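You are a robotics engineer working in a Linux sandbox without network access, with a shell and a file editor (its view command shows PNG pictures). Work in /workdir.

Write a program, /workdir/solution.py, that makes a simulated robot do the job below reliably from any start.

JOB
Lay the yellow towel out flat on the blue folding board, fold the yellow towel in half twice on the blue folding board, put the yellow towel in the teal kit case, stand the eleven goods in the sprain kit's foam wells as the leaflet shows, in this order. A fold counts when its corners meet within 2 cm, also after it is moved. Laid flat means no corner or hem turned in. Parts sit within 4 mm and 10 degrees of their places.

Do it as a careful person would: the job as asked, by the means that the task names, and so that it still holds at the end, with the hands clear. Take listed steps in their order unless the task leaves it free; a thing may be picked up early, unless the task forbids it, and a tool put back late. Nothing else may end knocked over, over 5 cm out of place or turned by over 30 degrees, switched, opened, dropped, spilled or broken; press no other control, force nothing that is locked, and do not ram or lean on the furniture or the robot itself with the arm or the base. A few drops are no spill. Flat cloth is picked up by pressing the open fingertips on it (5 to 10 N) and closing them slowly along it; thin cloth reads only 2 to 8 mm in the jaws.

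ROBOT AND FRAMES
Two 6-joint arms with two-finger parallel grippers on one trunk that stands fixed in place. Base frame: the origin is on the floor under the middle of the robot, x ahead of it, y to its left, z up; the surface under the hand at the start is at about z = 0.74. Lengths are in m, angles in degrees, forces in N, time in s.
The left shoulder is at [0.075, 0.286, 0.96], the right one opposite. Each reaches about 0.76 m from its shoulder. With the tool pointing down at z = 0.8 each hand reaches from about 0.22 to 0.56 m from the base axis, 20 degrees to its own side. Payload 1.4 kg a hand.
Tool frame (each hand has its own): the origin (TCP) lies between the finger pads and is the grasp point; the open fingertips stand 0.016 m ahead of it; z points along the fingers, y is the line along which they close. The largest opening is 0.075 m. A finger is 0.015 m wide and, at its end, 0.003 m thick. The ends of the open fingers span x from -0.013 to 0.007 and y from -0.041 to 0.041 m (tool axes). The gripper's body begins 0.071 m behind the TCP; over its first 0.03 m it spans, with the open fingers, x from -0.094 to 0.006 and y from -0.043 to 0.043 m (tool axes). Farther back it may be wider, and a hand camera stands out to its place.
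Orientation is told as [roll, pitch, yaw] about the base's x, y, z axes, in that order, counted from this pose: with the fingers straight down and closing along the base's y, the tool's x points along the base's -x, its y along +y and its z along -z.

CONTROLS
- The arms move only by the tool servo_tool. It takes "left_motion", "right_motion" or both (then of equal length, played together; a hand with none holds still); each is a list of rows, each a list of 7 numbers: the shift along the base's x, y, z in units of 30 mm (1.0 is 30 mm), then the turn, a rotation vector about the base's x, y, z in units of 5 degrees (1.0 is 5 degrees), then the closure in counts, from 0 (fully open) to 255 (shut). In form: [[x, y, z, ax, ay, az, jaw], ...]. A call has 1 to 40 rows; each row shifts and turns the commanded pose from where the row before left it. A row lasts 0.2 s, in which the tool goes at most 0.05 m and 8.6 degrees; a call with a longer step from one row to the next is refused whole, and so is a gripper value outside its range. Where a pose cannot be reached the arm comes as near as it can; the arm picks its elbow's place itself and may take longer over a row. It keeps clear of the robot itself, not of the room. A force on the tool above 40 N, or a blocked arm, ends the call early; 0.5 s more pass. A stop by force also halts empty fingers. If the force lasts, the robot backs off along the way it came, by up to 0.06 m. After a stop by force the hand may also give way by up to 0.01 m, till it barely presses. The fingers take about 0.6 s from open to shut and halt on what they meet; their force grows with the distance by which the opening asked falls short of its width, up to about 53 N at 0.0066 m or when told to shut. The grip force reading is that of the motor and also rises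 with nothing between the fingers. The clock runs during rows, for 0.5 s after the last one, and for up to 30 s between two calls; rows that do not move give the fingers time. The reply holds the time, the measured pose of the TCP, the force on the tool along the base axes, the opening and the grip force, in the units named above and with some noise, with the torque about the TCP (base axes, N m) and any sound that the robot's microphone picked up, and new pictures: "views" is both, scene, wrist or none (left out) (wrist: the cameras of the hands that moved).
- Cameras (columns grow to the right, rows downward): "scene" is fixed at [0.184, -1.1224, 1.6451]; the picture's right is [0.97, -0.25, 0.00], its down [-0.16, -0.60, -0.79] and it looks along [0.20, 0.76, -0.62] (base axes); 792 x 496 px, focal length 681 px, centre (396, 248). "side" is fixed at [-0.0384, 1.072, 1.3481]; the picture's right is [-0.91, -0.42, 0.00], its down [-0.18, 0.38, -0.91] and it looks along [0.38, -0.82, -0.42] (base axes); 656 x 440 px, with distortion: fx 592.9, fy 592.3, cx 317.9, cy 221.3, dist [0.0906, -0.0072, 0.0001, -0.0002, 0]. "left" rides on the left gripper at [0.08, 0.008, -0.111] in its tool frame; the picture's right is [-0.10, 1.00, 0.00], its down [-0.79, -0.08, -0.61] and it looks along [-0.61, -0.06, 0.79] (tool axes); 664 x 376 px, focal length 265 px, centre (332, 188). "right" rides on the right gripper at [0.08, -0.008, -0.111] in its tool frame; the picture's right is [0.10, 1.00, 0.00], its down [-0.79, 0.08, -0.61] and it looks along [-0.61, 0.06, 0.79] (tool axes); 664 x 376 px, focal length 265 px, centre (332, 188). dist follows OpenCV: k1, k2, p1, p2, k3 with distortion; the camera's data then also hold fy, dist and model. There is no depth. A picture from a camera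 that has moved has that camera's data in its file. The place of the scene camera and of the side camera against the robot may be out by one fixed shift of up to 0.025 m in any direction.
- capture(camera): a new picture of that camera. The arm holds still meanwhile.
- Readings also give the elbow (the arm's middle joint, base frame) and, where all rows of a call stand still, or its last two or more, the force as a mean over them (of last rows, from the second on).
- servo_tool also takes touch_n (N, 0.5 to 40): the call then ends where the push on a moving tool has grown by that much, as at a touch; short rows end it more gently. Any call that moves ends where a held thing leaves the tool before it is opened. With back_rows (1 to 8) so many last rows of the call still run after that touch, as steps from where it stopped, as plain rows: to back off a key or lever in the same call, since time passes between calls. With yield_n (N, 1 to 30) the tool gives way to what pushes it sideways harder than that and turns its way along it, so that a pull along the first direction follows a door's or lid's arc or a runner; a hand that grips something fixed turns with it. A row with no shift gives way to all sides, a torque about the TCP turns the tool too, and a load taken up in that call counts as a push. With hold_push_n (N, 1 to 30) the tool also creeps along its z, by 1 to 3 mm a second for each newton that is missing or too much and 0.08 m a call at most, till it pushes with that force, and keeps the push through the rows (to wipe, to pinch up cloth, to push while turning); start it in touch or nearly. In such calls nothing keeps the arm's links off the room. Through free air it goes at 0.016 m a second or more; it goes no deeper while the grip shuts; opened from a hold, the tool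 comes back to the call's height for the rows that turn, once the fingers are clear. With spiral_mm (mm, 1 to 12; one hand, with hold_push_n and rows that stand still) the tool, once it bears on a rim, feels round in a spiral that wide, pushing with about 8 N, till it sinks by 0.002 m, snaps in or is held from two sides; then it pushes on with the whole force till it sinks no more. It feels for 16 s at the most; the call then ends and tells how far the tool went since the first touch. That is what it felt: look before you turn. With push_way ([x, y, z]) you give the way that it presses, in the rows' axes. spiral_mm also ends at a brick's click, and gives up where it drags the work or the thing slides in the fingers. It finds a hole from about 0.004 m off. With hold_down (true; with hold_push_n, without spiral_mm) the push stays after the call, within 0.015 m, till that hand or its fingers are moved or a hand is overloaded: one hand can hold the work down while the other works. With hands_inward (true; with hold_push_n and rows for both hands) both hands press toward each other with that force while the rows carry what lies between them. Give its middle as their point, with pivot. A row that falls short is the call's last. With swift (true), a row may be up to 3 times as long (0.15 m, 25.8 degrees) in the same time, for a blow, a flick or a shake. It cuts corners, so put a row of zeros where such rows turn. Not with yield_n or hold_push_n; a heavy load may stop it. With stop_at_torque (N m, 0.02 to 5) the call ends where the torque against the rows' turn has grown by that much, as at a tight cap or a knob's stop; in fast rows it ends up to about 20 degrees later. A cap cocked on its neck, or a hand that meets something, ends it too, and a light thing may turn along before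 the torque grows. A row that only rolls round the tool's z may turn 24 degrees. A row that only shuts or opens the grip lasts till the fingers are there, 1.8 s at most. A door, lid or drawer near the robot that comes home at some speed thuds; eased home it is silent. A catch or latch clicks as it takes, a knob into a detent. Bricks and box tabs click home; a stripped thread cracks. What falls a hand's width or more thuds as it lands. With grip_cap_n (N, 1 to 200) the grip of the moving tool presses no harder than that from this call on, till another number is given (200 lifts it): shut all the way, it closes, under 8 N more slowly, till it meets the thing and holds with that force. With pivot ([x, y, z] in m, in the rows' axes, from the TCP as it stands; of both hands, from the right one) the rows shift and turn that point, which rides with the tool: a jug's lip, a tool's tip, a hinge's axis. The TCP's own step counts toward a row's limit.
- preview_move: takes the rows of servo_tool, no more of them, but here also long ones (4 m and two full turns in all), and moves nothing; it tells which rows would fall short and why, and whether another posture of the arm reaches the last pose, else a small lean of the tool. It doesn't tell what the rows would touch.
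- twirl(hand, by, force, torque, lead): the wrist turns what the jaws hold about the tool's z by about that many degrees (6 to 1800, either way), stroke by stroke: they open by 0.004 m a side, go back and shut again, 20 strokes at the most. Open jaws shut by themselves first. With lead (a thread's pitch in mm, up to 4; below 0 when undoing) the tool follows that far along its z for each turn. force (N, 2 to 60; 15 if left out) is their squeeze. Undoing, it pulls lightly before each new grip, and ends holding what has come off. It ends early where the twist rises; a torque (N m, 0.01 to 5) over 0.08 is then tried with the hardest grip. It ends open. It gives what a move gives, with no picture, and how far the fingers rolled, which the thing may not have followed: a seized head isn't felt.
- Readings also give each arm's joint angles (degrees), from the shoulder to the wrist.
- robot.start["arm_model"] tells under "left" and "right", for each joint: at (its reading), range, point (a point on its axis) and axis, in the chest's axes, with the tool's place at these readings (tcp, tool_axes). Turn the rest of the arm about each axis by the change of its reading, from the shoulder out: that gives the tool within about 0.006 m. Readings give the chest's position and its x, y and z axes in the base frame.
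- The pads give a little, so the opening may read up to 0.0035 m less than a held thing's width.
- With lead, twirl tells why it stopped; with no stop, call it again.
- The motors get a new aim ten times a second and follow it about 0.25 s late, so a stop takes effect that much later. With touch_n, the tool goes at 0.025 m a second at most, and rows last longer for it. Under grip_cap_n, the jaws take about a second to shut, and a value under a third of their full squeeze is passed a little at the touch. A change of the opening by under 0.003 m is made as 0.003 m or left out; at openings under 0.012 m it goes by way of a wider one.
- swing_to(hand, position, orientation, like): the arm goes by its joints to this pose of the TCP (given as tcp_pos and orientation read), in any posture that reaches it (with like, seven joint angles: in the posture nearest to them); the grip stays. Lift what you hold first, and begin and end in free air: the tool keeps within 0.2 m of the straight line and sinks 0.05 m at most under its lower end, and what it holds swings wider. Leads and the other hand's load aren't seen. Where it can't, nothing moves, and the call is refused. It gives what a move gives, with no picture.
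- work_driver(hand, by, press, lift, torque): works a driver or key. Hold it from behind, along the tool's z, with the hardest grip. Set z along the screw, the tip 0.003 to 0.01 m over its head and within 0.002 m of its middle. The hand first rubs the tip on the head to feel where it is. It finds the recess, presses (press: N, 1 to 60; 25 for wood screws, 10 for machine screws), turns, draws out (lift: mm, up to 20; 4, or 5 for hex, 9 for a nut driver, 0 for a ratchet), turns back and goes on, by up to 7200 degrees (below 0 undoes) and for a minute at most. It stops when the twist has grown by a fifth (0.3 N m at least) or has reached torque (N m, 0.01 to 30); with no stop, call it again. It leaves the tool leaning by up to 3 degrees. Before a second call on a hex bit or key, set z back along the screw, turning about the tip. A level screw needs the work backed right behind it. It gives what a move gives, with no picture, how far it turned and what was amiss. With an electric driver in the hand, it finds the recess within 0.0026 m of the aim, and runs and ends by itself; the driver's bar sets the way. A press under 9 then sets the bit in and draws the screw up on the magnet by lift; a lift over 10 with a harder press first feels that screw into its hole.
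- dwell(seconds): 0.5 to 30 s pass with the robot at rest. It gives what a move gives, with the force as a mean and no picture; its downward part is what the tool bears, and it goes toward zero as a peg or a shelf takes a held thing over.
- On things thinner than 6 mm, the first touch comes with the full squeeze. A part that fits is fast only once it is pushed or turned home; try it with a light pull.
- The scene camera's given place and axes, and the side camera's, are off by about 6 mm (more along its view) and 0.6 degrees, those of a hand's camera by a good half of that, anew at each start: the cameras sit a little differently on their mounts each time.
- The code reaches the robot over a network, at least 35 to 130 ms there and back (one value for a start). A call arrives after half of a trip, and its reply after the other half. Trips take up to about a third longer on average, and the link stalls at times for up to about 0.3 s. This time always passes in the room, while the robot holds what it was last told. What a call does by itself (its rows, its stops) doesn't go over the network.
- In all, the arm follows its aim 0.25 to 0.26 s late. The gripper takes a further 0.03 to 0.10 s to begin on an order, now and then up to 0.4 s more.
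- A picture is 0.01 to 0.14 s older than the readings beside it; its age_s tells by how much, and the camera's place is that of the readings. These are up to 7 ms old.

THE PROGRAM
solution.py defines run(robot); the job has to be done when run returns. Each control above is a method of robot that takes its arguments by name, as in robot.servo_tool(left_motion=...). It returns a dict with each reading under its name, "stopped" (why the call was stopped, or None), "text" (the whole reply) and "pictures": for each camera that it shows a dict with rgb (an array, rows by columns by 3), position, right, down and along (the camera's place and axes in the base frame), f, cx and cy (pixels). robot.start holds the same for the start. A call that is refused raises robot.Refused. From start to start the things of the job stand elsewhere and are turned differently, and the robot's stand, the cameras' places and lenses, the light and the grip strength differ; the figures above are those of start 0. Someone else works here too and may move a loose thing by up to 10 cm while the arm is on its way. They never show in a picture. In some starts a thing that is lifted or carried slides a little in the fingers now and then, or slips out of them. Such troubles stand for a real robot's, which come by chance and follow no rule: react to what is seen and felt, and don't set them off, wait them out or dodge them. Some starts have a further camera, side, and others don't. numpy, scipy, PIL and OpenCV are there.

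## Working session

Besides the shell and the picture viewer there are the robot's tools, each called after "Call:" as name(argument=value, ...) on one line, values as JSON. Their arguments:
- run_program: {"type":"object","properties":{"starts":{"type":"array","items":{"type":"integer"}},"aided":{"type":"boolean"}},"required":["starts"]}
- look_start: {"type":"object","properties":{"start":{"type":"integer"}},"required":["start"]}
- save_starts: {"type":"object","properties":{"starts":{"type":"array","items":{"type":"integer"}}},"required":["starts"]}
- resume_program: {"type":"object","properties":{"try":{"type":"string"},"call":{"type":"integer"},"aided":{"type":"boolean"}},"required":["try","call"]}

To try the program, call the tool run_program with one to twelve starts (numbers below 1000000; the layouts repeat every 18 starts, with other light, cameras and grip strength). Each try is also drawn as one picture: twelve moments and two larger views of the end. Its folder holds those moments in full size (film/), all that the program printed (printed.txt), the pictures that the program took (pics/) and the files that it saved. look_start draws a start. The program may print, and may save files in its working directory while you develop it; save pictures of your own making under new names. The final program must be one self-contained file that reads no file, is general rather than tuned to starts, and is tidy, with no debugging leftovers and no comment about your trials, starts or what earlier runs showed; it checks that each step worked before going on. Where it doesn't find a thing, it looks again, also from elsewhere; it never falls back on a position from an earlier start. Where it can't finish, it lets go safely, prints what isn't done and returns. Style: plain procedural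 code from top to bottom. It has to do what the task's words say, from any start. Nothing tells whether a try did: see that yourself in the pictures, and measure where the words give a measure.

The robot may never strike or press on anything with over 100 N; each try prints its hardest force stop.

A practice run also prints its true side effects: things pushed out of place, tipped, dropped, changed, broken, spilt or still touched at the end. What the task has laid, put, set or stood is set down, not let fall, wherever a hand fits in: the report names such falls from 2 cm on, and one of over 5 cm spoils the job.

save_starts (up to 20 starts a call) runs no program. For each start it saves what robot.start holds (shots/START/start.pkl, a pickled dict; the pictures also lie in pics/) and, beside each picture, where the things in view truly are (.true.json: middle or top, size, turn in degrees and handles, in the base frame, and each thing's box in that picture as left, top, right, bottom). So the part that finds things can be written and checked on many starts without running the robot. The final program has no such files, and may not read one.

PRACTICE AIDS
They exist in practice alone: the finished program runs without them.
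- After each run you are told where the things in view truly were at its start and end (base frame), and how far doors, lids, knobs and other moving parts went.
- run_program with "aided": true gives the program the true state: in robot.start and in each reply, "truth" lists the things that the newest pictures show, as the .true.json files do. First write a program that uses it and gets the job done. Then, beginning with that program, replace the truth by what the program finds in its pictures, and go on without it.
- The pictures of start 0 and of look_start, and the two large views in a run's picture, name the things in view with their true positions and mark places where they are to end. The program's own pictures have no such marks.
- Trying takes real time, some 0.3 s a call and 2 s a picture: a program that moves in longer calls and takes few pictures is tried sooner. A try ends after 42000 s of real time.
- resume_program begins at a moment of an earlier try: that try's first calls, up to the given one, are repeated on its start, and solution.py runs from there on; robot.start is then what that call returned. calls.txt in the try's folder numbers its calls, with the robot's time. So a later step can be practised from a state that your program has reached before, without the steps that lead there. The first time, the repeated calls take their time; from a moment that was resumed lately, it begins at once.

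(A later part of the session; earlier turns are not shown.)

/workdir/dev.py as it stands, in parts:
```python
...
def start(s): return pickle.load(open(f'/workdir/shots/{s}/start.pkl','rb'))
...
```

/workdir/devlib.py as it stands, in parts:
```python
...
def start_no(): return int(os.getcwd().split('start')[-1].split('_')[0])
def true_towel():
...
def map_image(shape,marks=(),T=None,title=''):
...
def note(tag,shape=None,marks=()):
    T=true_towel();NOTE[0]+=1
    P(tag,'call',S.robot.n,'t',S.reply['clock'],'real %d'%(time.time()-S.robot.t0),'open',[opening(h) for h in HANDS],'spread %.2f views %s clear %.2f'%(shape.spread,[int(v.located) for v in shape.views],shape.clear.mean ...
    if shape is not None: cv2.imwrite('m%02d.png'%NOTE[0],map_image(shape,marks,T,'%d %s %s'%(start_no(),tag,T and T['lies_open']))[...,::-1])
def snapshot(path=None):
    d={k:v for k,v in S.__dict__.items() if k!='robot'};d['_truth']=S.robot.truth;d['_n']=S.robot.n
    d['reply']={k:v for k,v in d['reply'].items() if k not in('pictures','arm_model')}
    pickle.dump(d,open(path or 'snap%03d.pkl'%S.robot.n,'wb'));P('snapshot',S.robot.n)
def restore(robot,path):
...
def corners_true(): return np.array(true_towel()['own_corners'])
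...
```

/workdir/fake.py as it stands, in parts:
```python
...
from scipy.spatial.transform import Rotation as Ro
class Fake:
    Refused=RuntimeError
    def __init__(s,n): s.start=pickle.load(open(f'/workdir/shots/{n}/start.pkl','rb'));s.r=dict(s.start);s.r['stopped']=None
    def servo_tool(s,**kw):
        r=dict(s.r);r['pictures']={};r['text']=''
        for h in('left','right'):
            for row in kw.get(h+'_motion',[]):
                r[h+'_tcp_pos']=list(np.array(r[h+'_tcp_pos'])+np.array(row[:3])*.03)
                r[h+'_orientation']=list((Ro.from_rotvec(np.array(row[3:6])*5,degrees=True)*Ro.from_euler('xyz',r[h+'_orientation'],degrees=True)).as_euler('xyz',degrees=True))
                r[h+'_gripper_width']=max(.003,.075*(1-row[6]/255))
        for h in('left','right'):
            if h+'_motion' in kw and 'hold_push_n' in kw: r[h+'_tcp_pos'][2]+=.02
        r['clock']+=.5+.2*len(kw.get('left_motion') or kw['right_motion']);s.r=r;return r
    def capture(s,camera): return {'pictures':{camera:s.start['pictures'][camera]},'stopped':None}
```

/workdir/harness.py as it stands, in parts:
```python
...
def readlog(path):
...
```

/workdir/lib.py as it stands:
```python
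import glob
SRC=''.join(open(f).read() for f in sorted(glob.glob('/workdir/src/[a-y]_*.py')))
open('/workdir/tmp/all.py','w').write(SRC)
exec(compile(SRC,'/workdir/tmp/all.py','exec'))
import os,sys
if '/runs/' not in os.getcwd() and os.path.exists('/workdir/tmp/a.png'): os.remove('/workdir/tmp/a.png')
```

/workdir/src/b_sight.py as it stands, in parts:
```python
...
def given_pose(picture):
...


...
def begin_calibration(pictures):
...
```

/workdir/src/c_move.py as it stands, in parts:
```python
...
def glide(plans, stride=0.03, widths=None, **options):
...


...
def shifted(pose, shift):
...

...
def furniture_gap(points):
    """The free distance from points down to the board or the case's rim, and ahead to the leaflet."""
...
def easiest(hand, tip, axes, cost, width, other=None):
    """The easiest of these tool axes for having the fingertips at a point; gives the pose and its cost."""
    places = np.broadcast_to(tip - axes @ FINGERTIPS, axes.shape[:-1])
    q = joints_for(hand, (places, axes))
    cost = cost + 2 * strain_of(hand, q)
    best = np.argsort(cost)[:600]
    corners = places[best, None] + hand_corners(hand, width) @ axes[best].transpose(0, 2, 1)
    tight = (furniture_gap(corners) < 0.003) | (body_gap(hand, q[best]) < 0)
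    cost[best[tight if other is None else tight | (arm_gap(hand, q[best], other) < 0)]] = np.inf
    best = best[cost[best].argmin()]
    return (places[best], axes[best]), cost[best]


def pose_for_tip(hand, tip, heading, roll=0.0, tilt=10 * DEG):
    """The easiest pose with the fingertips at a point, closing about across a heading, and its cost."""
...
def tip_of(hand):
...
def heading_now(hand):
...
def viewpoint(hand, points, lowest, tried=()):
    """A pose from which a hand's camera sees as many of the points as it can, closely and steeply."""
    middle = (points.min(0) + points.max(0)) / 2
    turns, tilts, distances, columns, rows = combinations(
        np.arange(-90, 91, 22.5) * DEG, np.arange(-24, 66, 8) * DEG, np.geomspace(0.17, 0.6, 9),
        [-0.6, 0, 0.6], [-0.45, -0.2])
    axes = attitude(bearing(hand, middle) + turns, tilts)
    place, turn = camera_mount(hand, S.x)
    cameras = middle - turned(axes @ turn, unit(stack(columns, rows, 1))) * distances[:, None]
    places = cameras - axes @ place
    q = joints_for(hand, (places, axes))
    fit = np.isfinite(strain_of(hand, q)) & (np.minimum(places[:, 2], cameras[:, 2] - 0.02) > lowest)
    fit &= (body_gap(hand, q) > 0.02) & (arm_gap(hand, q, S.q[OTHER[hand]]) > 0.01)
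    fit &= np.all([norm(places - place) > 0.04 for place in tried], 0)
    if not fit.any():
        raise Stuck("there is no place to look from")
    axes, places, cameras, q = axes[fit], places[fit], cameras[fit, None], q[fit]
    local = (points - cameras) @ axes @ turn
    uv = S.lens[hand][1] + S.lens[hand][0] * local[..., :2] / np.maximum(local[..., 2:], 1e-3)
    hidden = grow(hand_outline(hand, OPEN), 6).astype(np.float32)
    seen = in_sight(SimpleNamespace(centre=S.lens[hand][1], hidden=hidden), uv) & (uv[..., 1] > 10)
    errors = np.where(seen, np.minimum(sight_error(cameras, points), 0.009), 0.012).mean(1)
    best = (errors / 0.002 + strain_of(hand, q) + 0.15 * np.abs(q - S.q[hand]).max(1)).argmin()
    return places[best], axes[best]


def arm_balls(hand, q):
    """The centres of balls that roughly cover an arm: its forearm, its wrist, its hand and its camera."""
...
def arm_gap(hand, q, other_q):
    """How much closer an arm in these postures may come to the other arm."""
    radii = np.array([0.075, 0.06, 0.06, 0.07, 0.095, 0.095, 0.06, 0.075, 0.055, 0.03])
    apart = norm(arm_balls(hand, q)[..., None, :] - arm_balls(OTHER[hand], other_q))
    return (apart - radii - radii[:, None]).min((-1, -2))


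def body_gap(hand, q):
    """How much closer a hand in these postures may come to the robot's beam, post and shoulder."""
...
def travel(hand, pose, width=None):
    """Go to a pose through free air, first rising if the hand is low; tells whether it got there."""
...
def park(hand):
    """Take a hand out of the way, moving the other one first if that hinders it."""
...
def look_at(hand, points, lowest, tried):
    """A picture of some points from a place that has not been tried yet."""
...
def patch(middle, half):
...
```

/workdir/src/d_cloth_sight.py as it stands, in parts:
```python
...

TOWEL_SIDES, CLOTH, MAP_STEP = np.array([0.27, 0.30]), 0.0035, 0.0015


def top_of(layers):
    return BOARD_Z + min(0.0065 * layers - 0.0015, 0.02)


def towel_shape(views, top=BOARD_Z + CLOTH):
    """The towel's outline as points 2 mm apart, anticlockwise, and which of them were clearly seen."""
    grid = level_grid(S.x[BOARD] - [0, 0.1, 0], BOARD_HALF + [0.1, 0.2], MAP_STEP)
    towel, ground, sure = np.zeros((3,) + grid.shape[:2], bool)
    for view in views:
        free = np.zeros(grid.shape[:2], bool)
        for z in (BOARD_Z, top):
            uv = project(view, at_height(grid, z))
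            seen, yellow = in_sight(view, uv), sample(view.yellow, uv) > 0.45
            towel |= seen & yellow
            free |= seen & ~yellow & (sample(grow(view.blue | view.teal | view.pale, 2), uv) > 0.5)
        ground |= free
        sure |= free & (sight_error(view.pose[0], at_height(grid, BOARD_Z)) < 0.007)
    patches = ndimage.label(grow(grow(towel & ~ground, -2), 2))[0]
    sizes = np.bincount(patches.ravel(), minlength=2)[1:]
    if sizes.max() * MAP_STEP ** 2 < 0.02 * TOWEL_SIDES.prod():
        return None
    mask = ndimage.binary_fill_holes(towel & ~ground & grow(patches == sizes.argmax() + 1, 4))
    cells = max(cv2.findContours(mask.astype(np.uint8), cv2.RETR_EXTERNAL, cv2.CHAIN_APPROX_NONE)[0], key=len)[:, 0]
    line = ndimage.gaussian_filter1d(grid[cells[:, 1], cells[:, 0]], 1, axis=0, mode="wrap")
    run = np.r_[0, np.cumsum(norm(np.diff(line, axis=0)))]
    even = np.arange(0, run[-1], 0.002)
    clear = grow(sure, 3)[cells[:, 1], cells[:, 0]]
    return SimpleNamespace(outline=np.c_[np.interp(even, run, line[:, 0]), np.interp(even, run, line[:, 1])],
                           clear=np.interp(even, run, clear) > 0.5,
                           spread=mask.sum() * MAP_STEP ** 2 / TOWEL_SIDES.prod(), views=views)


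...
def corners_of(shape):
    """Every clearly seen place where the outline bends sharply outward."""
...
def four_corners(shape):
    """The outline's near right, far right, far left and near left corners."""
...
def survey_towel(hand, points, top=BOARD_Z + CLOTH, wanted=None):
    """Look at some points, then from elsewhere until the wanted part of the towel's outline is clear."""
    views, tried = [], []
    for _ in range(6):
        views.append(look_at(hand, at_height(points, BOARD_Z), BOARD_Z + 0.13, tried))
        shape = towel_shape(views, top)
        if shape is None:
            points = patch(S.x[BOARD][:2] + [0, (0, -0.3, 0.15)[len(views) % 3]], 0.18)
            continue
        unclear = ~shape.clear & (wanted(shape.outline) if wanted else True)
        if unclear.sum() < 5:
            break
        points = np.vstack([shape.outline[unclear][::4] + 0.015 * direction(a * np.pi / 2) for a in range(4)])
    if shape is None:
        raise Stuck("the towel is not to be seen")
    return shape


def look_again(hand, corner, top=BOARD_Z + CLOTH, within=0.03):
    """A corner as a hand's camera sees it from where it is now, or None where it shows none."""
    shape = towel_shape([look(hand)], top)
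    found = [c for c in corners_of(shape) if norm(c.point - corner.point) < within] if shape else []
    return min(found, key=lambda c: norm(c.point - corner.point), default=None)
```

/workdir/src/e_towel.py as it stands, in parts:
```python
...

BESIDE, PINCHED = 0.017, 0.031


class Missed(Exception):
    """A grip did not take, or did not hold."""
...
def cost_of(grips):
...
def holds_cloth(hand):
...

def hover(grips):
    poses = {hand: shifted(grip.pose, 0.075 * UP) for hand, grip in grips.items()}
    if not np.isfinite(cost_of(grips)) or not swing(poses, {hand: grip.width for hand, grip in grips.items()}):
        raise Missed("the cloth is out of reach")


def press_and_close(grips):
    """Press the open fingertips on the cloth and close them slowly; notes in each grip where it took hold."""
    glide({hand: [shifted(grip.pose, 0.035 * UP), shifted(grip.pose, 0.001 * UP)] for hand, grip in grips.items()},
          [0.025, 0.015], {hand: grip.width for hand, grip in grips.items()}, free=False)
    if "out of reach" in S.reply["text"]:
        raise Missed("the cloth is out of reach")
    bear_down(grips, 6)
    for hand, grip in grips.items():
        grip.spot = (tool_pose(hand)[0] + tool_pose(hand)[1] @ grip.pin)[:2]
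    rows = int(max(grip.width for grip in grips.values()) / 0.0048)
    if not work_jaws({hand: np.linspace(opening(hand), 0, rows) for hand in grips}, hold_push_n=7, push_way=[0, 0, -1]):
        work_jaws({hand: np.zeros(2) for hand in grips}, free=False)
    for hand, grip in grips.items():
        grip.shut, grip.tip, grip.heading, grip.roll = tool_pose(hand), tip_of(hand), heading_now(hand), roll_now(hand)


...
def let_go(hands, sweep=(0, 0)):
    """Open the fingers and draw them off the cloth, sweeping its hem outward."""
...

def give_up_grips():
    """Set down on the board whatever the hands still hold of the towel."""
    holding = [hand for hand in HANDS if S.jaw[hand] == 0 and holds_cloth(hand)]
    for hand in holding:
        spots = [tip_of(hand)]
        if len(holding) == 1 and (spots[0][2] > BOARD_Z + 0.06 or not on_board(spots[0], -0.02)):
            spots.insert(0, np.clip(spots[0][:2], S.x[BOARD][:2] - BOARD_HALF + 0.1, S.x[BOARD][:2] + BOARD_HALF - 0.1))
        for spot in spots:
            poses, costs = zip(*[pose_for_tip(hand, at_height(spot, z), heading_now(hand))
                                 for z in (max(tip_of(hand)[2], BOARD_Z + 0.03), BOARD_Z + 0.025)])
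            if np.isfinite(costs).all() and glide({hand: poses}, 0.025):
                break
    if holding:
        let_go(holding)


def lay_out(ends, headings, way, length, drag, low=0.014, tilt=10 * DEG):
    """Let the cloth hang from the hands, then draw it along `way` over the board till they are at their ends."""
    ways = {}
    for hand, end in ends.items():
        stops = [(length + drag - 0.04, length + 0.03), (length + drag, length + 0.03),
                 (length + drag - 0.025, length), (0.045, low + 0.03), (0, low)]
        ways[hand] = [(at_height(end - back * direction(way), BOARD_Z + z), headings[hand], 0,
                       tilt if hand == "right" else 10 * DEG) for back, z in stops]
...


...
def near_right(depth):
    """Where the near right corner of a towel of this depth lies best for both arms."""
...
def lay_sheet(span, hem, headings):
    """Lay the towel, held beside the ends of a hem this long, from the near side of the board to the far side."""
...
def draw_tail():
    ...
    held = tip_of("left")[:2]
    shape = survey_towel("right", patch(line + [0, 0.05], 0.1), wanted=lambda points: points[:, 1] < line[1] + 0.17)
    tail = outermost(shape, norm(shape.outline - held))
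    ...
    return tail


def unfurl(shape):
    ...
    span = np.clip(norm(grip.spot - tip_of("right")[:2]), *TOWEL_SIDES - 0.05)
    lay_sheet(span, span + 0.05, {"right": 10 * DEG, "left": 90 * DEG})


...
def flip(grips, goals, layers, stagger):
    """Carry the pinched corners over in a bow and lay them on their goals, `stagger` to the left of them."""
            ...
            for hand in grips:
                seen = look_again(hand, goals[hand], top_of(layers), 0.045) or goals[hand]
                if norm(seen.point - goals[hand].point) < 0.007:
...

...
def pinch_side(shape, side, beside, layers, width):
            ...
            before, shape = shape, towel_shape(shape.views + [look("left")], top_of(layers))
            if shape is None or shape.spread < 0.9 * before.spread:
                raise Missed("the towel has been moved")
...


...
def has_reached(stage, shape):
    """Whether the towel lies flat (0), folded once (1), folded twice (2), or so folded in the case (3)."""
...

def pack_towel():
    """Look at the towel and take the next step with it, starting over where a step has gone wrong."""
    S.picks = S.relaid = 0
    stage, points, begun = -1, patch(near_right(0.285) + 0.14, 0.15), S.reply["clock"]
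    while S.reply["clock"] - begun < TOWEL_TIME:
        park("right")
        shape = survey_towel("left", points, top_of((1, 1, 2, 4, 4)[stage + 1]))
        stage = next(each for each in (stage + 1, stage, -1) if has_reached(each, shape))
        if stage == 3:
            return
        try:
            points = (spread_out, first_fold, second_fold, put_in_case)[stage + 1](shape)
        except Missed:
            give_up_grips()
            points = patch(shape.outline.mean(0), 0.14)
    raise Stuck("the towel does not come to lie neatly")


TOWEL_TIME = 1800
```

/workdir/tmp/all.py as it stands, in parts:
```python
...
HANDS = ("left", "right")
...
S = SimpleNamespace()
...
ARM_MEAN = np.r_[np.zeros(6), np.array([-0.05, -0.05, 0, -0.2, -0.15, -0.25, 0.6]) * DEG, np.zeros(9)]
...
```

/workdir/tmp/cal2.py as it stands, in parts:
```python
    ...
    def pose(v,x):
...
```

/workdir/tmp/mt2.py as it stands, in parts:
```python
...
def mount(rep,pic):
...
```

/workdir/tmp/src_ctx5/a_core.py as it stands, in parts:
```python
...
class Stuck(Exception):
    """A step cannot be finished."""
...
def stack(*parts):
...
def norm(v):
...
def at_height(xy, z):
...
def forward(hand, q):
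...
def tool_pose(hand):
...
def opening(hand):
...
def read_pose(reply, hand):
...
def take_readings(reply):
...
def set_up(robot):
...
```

```bash
cd /workdir && cat > tmp/avoid.py <<'EOF'
import sys;sys.path.insert(0,'/workdir')
exec(open('/workdir/lib.py').read())
from harness import *
import fake,re,glob
np.set_printoptions(precision=3,suppress=True,linewidth=220)
ok=[];bad=[]
for f in sorted(glob.glob('runs/010_start*/log.pkl')+glob.glob('runs/005_start*/log.pkl')):
    s=int(f.split('start')[1].split('/')[0])
    L=readlog(f);rb=fake.Fake(s);set_up(rb);S.mount={}
    for cam in HANDS:
        pl,ax=given_pose(L[0][2]['pictures'][cam]);tcp,tool=read_pose(L[0][2],cam);S.mount[cam]=tool.T@(pl-tcp),tool.T@ax
    S.x=np.r_[np.zeros(6),ARM_MEAN,ARM_MEAN,np.zeros(6)];last=-99
    for i,(n,kw,r) in enumerate(L):
        if n!='servo_tool': continue
        take_readings(r);D=norm(arm_balls('left',S.q['left'])[:,None]-arm_balls('right',S.q['right']))
        if 'meet the other' in r['text']:
            if i-last>4: bad.append((f[5:16],i,D,dict(S.q),[tip_of_ for tip_of_ in (forward(h,S.q[h])[0] for h in HANDS)]))
            last=i
        elif i-last>6: ok.append(D)
ok=np.array(ok);m=ok.min(0);print(len(ok));print(m)
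for f,i,D,q,t in bad:
    R=D-m;o=np.argsort(R.ravel())[:5];print(f,i,[(int(k//10),int(k%10),round(float(D.ravel()[k]),3),round(float(R.ravel()[k]),3)) for k in o],t)
pickle.dump((ok,bad),open('tmp/avoid.pkl','wb'))
EOF
python3 tmp/avoid.py | cut -c1-260
```

```text
1199
[[0.349 0.293 0.24  0.194 0.16  0.203 0.241 0.243 0.28  0.203]
 [0.351 0.292 0.236 0.183 0.14  0.185 0.225 0.251 0.273 0.203]
 [0.362 0.305 0.247 0.193 0.147 0.188 0.227 0.26  0.277 0.223]
 [0.335 0.329 0.273 0.222 0.177 0.181 0.196 0.225 0.28  0.257]
 [0.309 0.275 0.253 0.232 0.18  0.161 0.166 0.187 0.24  0.288]
 [0.329 0.293 0.261 0.241 0.179 0.156 0.14  0.141 0.186 0.259]
 [0.344 0.305 0.264 0.234 0.195 0.156 0.139 0.123 0.157 0.248]
 [0.366 0.327 0.278 0.237 0.199 0.167 0.14  0.124 0.138 0.246]
 [0.394 0.346 0.294 0.24  0.191 0.174 0.141 0.109 0.123 0.238]
 [0.301 0.247 0.198 0.159 0.113 0.089 0.089 0.086 0.125 0.175]]
005_start0/ 27 [(5, 3, 0.169, -0.071), (5, 2, 0.201, -0.06), (4, 2, 0.196, -0.058), (4, 3, 0.18, -0.052), (6, 3, 0.182, -0.052)] [array([0.228, 0.142, 0.903]), array([ 0.302, -0.007,  0.788])]
005_start11 25 [(7, 8, 0.073, -0.065), (3, 8, 0.219, -0.061), (6, 8, 0.1, -0.057), (8, 9, 0.187, -0.052), (2, 7, 0.211, -0.05)] [array([0.297, 0.353, 1.013]), array([0.333, 0.288, 1.047])]
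005_start9/ 25 [(3, 8, 0.199, -0.081), (7, 8, 0.062, -0.076), (6, 8, 0.082, -0.074), (2, 7, 0.194, -0.067), (8, 9, 0.175, -0.064)] [array([0.299, 0.336, 1.009]), array([0.334, 0.28 , 1.06 ])]
010_start0/ 30 [(9, 5, 0.12, 0.031), (9, 6, 0.124, 0.035), (9, 4, 0.149, 0.037), (3, 1, 0.372, 0.043), (3, 2, 0.318, 0.045)] [array([0.451, 0.181, 0.846]), array([0.306, 0.015, 0.786])]
010_start0/ 47 [(0, 6, 0.182, -0.06), (0, 5, 0.151, -0.052), (1, 6, 0.173, -0.052), (2, 7, 0.209, -0.051), (1, 7, 0.207, -0.044)] [array([0.564, 0.246, 0.84 ]), array([0.346, 0.16 , 0.843])]
010_start0/ 53 [(0, 6, 0.204, -0.037), (2, 7, 0.226, -0.035), (1, 6, 0.199, -0.026), (0, 5, 0.178, -0.025), (1, 7, 0.225, -0.025)] [array([0.582, 0.254, 0.761]), array([0.335, 0.213, 0.772])]
010_start1/ 39 [(3, 4, 0.206, 0.029), (3, 1, 0.359, 0.03), (3, 2, 0.304, 0.03), (3, 3, 0.252, 0.03), (1, 0, 0.384, 0.033)] [array([0.476, 0.189, 0.849]), array([0.288, 0.071, 0.783])]
010_start1/ 124 [(9, 4, 0.102, -0.01), (9, 3, 0.161, 0.002), (8, 5, 0.178, 0.005), (8, 4, 0.211, 0.02), (9, 2, 0.222, 0.024)] [array([0.431, 0.189, 0.914]), array([0.287, 0.07 , 0.785])]
010_start4/ 31 [(8, 5, 0.201, 0.027), (9, 4, 0.142, 0.03), (9, 5, 0.12, 0.031), (3, 1, 0.364, 0.034), (6, 4, 0.231, 0.035)] [array([0.431, 0.203, 0.877]), array([0.28 , 0.081, 0.788])]
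010_start6/ 36 [(6, 4, 0.183, -0.012), (8, 5, 0.169, -0.005), (7, 4, 0.196, -0.003), (5, 3, 0.242, 0.001), (7, 5, 0.174, 0.007)] [array([0.369, 0.268, 0.898]), array([0.3  , 0.115, 0.786])]
010_start6/ 118 [(9, 6, 0.071, -0.018), (9, 9, 0.166, -0.009), (9, 5, 0.082, -0.007), (4, 4, 0.176, -0.004), (3, 4, 0.175, -0.002)] [array([0.396, 0.232, 0.827]), array([0.295, 0.111, 0.792])]
010_start8/ 51 [(8, 5, 0.173, -0.0), (9, 4, 0.118, 0.005), (9, 3, 0.177, 0.018), (8, 4, 0.21, 0.019), (8, 6, 0.164, 0.023)] [array([0.438, 0.165, 0.904]), array([0.281, 0.077, 0.782])]
010_start8/ 65 [(9, 4, 0.078, -0.035), (8, 5, 0.15, -0.023), (9, 3, 0.137, -0.022), (8, 4, 0.19, -0.001), (9, 2, 0.198, 0.001)] [array([0.438, 0.158, 0.929]), array([0.282, 0.129, 0.807])]
010_start8/ 79 [(8, 5, 0.155, -0.018), (8, 6, 0.129, -0.012), (9, 4, 0.113, 0.0), (8, 9, 0.24, 0.002), (7, 5, 0.172, 0.005)] [array([0.466, 0.18 , 0.904]), array([0.326, 0.162, 0.825])]
```

```bash
cd /workdir && python3 - <<'EOF'
p='src/c_move.py';s=open(p).read()
s=s.replace("radii = np.array([0.075, 0.06, 0.06, 0.07, 0.095, 0.095, 0.06, 0.075, 0.055, 0.03])","radii = np.array([0.12, 0.12, 0.11, 0.1, 0.1, 0.1, 0.085, 0.085, 0.085, 0.045])")
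s=s.replace('''    tight = (furniture_gap(corners) < 0.003) | (body_gap(hand, q[best]) < 0)
    cost[best[tight if other is None else tight | (arm_gap(hand, q[best], other) < 0)]] = np.inf
''','''    if other is not None:
        gap = arm_gap(hand, q[best], other)
        cost[best] += np.where(gap > -0.04, np.minimum(gap / 0.03, 0) ** 2, np.inf)
    cost[best[(furniture_gap(corners) < 0.003) | (body_gap(hand, q[best]) < 0)]] = np.inf
''')
s=s.replace("(arm_gap(hand, q, S.q[OTHER[hand]]) > 0.01)","(arm_gap(hand, q, S.q[OTHER[hand]]) > 0)")
s=s.replace('"""How much closer an arm in these postures may come to the other arm."""','"""How much closer an arm in these postures may come to the other arm with room to spare."""')
open(p,'w').write(s)

p='src/d_cloth_sight.py';s=open(p).read()
s=s.replace("TOWEL_SIDES, CLOTH, MAP_STEP = np.array([0.27, 0.30]), 0.0035, 0.0015","TOWEL_SIDES, MAP_STEP = np.array([0.27, 0.30]), 0.0015")
s=s.replace('''def top_of(layers):
    return BOARD_Z + min(0.0065 * layers - 0.0015, 0.02)


''','')
s=s.replace("def towel_shape(views, top=BOARD_Z + CLOTH):","def towel_shape(views, layers=1):")
s=s.replace("for z in (BOARD_Z, top):","for z in (BOARD_Z, BOARD_Z + min(0.007 * layers - 0.0035, 0.02)):")
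s=s.replace("top=BOARD_Z + CLOTH","layers=1").replace("towel_shape(views, top)","towel_shape(views, layers)").replace("[look(hand)], top)","[look(hand)], layers)")
open(p,'w').write(s)

p='src/e_towel.py';s=open(p).read()
s=s.replace("top_of(layers)","layers")
s=s.replace("lay_sheet(span, span + 0.05,","lay_sheet(span, span + 0.035,")
old=s[s.index('def hover('):s.index('def press_and_close(')]
s=s.replace(old,'''def hover(grips):
    for hand in sorted(grips):
        if not np.isfinite(cost_of(grips)) or not travel(hand, shifted(grips[hand].pose, 0.075 * UP), grips[hand].width):
            raise Missed("the cloth is out of reach")


''')
old=s[s.index('def give_up_grips('):s.index('def lay_out(')]
s=s.replace(old,'''def give_up_grips():
    """Set down on the board whatever the hands still hold of the towel."""
    tips = {hand: tip_of(hand) for hand in HANDS if S.jaw[hand] == 0 and holds_cloth(hand)}
    if not tips:
        return
    middle, plans = np.mean(list(tips.values()), 0), {}
    room = BOARD_HALF - (0.1 if middle[2] > BOARD_Z + 0.06 else 0.02)
    shift = np.clip(middle[:2], S.x[BOARD][:2] - room, S.x[BOARD][:2] + room) - middle[:2]
    for hand, tip in tips.items():
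        stops = [pose_for_tip(hand, at_height(tip[:2] + shift, z), heading_now(hand)) for z in (tip[2], BOARD_Z + 0.025)]
        plans[hand] = [pose if np.isfinite(cost) else tool_pose(hand) for pose, cost in stops]
    glide(plans, 0.025)
    let_go(tips)


''')
old=s[s.index('def pack_towel('):]
s=s.replace(old,'''def pack_towel():
    """Look at the towel and take the next step with it, starting over where a step has gone wrong."""
    S.picks = S.relaid = 0
    stages, layers, points, begun = [-1], 1, patch(near_right(0.285) + 0.14, 0.15), S.reply["clock"]
    while S.reply["clock"] - begun < TOWEL_TIME:
        park("right")
        shape = survey_towel("left", points, layers)
        hoped = [stages[-1] + 1] + [stages[-1]] * (len(set(stages[-3:])) > 1) + [-1]
        stage = next(each for each in hoped if has_reached(each, shape))
        if stage == 3:
            return
        stages.append(stage)
        try:
            points = (spread_out, first_fold, second_fold, put_in_case)[stage + 1](shape)
            layers = (1, 2, 4, 4)[stage + 1]
        except Missed:
            give_up_grips()
            points, layers = patch(shape.outline.mean(0), 0.14), (1, 1, 2, 4)[stage + 1]
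    raise Stuck("the towel does not come to lie neatly")
''')
s=s.replace("BESIDE, PINCHED = 0.017, 0.031\n","BESIDE, PINCHED, TOWEL_TIME = 0.017, 0.031, 1800\n")
open(p,'w').write(s)
EOF
cat > towdev.py <<'EOF'
# dev wrappers for the towel: log every survey / pinch / miss with the truth
LIMIT=[70*60]
def slim(v): return dict(camera=v.camera,rgb=v.rgb.astype(np.uint8),pose=v.pose,f=v.f,centre=v.centre,hidden=v.hidden>0,located=v.located,gain=(cv2.GaussianBlur(v.rgb,(0,0),.7)[100,300]+2)/v.shade[100,300])
def xygap():
    C=corners_true();D=norm((C[:,None]-C)[...,:2])*1000;return np.sort(D[np.triu_indices(4,1)]).round().astype(int)
def CT(): return ((corners_true()-[0,0,.746])*1000).round().astype(int).tolist()
def wrapper(name):
    def deco(f):
        old=globals()[name];globals()[name]=lambda *a,**k:f(old,*a,**k)
    return deco
DEV=SimpleNamespace(stage=-1,n=0)
@wrapper('survey_towel')
def _(old,hand,points,layers=1,wanted=None):
    if wanted is None and time.time()-S.robot.t0>LIMIT[0]: raise Stuck('dev time')
    shape=old(hand,points,layers,wanted);T=true_towel();NOTE[0]+=1;tag=('tail' if hand=='right' else 'apex') if wanted else 'bay' if layers==4 and shape.outline[:,1].mean()<S.x[BOARD][1]-.2 else 'L%d'%layers
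    r=cv2.minAreaRect(shape.outline.astype(np.float32))
    P('\n[%s m%d c%d t%d r%d sp%.2f/%s v%s]'%(tag,NOTE[0],S.robot.n,S.reply['clock'],(time.time()-S.robot.t0)/60,shape.spread,T['lies_open'],''.join(str(int(v.located)) for v in shape.views)),*((xygap()[[1,5]],CT(),np.round(r[1],3)) if layers>1 else ()))
    cv2.imwrite('m%02d.png'%NOTE[0],map_image(shape,[c.point for c in corners_of(shape) if c.clean],T,'%d.%d %s %s'%(start_no(),NOTE[0],tag,T['lies_open']))[...,::-1])
    if wanted is None:
        extra=[]
        if layers>1 and shape.spread<.6:
            c=four_corners(shape)[2].point
            try: extra=[slim(look_at('left',at_height(patch(c-.025,.045),BOARD_Z+.015),BOARD_Z+.075,[]))]
            except Stuck: pass
        pickle.dump(dict(views=[slim(v) for v in shape.views],extra=extra,T=T,x=S.x,layers=layers,size=getattr(S,'size',None)),open('s%02d.pkl'%NOTE[0],'wb'));snapshot('snap%03d.pkl'%S.robot.n) if layers>1 or shape.spread>.94 else 0
    return shape
@wrapper('press_and_close')
def _(old,grips):
    old(grips);P('close',*['%s %.1f t%d'%(h[0],opening(h)*1000,np.arccos(-g.pose[1][2,2])/DEG) for h,g in grips.items()])
@wrapper('pinch')
def _(old,grips):
    old(grips);S.robot.capture(camera='scene');P('held',*['%s %.1f d%s'%(h[0],opening(h)*1000,np.sort((norm(corners_true()-tip_of(h))*1000).round().astype(int))[:2]) for h in grips])
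@wrapper('give_up_grips')
def _(old):
    P('MISSED',sys.exc_info()[1],(S.reply['stopped'] or '')[:70],re.findall(r'out of reach[^\n]*',S.reply['text'])[:1],[opening(h) for h in HANDS]);old()
@wrapper('flip')
def _(old,grips,goals,layers,stagger):
    P('flip',layers,[(h[0],(g.corner*1000).round(),((g.spot-g.corner)*1000).round(),(goals[h].point*1000).round()) for h,g in grips.items()]);DEV.flip=goals;old(grips,goals,layers,stagger)
@wrapper('let_go')
def _(old,hands,sweep=(0,0)):
    if DEV.__dict__.get('flip'):
        S.robot.capture(camera='scene');P('end',[(h[0],(tip_of(h)*1000).round(),(DEV.flip[h].point*1000).round()) for h in hands if h in DEV.flip],CT());DEV.flip=None
    old(hands,sweep)
import re
EOF
cat > solution.py <<'EOF'
import sys,os;sys.path.insert(0,'/workdir')
for f in ('lib','devlib','towdev'): exec(open('/workdir/%s.py'%f).read())
def run(robot):
    robot=Rec(robot);set_up(robot);begin_calibration(robot.start['pictures'])
    try:
        while True:
            pack_towel();P('DONE')
            if time.time()-robot.t0>LIMIT[0]-25*60 or '/tmp/' in os.getcwd(): break
    except Exception: P(traceback.format_exc()[-500:])
EOF
cat > tmp/dry.py <<'EOF'
import sys,os,numpy as np,cv2,time;sys.path.insert(0,'/workdir')
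import fake
for s in map(int,sys.argv[1:]):
    os.makedirs(f'/workdir/tmp/runs/000_start{s}',exist_ok=True);os.chdir(f'/workdir/tmp/runs/000_start{s}')
    M={'__name__':'m'};exec(compile(open('/workdir/solution.py').read(),'solution.py','exec'),M);S=M['S'];G={'n':0};A=np.array;M['TOWEL_TIME']=700
    def look(cam):
        if cam=='scene': return
        if 'poly' not in G: G['poly']=S.x[:2]+.09*M['direction'](np.arange(7)*.9)
        v=M['SimpleNamespace'](camera=cam,f=S.lens[cam][0],centre=S.lens[cam][1],located=1,case_seen=1);tcp,ax=M['tool_pose'](cam);pl,tu=M['camera_mount'](cam,S.x);v.pose=(tcp+ax@pl,ax@tu)
        v.hidden=M['hand_outline'](cam,M['opening'](cam));uv=np.stack(np.meshgrid(np.arange(664)+.5,np.arange(376)+.5),-1);xy=M['on_level'](v,uv,.748)[...,:2]
        p=G['poly'];v.yellow=(M['cross'](np.roll(p,-1,0)-p,xy[...,None,:]-p)>0).all(-1);v.blue=v.teal=v.pale=~v.yellow;v.rgb=np.stack([v.yellow*200.]*3,-1);v.shade=v.rgb+1;return v
    M['look']=look;lay=M['lay_out']
    def lay_out(ends,hd,way,length,*a,**k):
        r=lay(ends,hd,way,length,*a,**k)
        if len(ends)==1: e=ends['left'];G['poly']=e+A([[0,0],[-.06,-.29],[0,-.35],[.06,-.29]])
        elif way>1: r_,l=ends['right'],ends['left'];G['poly']=A([r_,r_+[.17,.17],l])
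        else:
            G['n']+=1;r_=ends['right'];w,d=(.27,.3) if s%2 else (.3,.27);G['poly']=r_+[.031,-.017]+A([[-d,0],[0,0],[0,w],[-d,w]])
            if G['n']==1: p=G['poly'];G['poly']=A([p[0],p[1]-[.05,0],p[1]+[0,.05],p[2],p[3]])
        return r
    M['lay_out']=lay_out
    def wrapf(name,f):
        old=M[name]
        def new(sh):
            fake.THICK[0]=.014;r=old(sh);G['poly']=f(G['poly'].copy());return r
        M[name]=new
    def f1(p): p[[0,3]]=(p[[0,3]]+p[[1,2]])/2;return p
    def f2(p): p[[0,1]]=(p[[0,1]]+p[[3,2]])/2;return p
    def f3(p): return p-p.mean(0)+M['from_frame'](S.x[M['CASE']],M['BAY_MIDDLE'])
    wrapf('first_fold',f1);wrapf('second_fold',f2);wrapf('put_in_case',f3)
    M['true_towel']=lambda:{'own_corners':np.zeros((4,3)).tolist(),'lies_open':0}
    t0=time.time();M['run'](fake.Fake(s));t=open('dev.txt').read();print(s,round(S.reply['clock']),round(time.time()-t0),' '.join(l.split()[0] if l.startswith('[') else l[:90] if not l.startswith('close') else ''.join(l.split()[3::3]) for l in t.split('\n') if l.startswith(('[','MISSED','DONE','close'))),t[-500:] if 'Error' in t else '')
EOF
sed -i 's/max(.003,/max(THICK[0],/; s/^class Fake:/THICK=[.003]\nclass Fake:/' fake.py
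(python3 tmp/dry.py 0 1 2 3 4 5 6 7 8 & python3 tmp/dry.py 9 10 11 12 13 14 15 16 17; wait) 2>&1 | cut -c1-500
```

```text
0 246 9 [L1 t7 [tail t9 [apex t9 [L1 t9t9 [L1 t9t9 [L2 t23 [L4 t13 [bay DONE 
1 244 8 [L1 t7 [tail t9 [apex t9 [L1 t9t6 [L1 t9t6 [L2 t16 [L4 t13 [bay DONE 
2 248 8 [L1 t7 [tail t37 [apex t9 [L1 t23t9 [L1 t18t9 [L2 t10 [L4 t13 [bay DONE 
3 237 8 [L1 t7 [tail t35 [apex t9 [L1 t18t8 [L1 t16t6 [L2 t10 [L4 t13 [bay DONE 
4 255 9 [L1 t7 [tail t9 [apex t9 [L1 t9t9 [L1 t9t9 [L2 t10 [L4 t13 [bay DONE 
5 246 9 [L1 t7 [tail t9 [apex t8 [L1 t9t9 [L1 t9t8 [L2 t23 [L4 t13 [bay DONE 
6 273 7 [L1 t7 [tail t28 [apex t9 [L1 t7 [tail t28 [apex t9 [L1 t16t9 [L2 t16 [L4 t16 [bay DONE 
7 245 9 [L1 t7 [tail t35 [apex t9 [L1 t18t8 [L1 t16t6 [L2 t10 [L4 t13 [bay DONE 
8 257 8 [L1 t7 [tail t9 [apex t8 [L1 t9t9 [L1 t9t9 [L2 t10 [L4 t13 [bay DONE 
9 240 9 [L1 t7 [tail t28 [apex t9 [L1 t9t6 [L1 t9t6 [L2 t16 [L4 t14 [bay DONE 
10 246 9 [L1 t7 [tail t37 [apex t9 [L1 t25t9 [L1 t18t9 [L2 t10 [L4 t13 [bay DONE 
11 243 9 [L1 t7 [tail t25 [apex t9 [L1 t9t8 [L1 t9t8 [L2 t10 [L4 t13 [bay DONE 
12 250 8 [L1 t7 [tail t9 [apex t8 [L1 t9t9 [L1 t9t9 [L2 t10 [L4 t13 [bay DONE 
13 239 9 [L1 t7 [tail t20 [apex t9 [L1 t9t6 [L1 t9t6 [L2 t18 [L4 t13 [bay DONE 
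14 270 11 [L1 t7 [tail t28 [apex t9 [L1 t14t9 [L1 t11t9 [L2 t10 [L4 MISSED the towel has been moved  [] [0.058, 0.075] [L4 MISSED the towel has been moved  [] [0.058, 0.075] [L4 t13 [bay DONE 
15 241 9 [L1 t7 [tail t28 [apex t9 [L1 t9t6 [L1 t9t8 [L2 t12 [L4 t13 [bay DONE 
16 245 9 [L1 t7 [tail t6 [apex t8 [L1 t9t9 [L1 t9t9 [L2 t12 [L4 t13 [bay DONE 
17 235 8 [L1 t7 [tail t37 [apex t9 [L1 t20t8 [L1 t18t8 [L2 t10 [L4 t14 [bay DONE 
```

```bash
cd /workdir && sed -i 's/shape.spread < 0.9 \* before.spread/shape.spread < 0.8 * before.spread/' src/e_towel.py && python3 tmp/dry.py 14 | cut -c1-300
```

```text
14 237 9 [L1 t7 [tail t28 [apex t9 [L1 t14t9 [L1 t11t9 [L2 t10 [L4 t13 [bay DONE 
```

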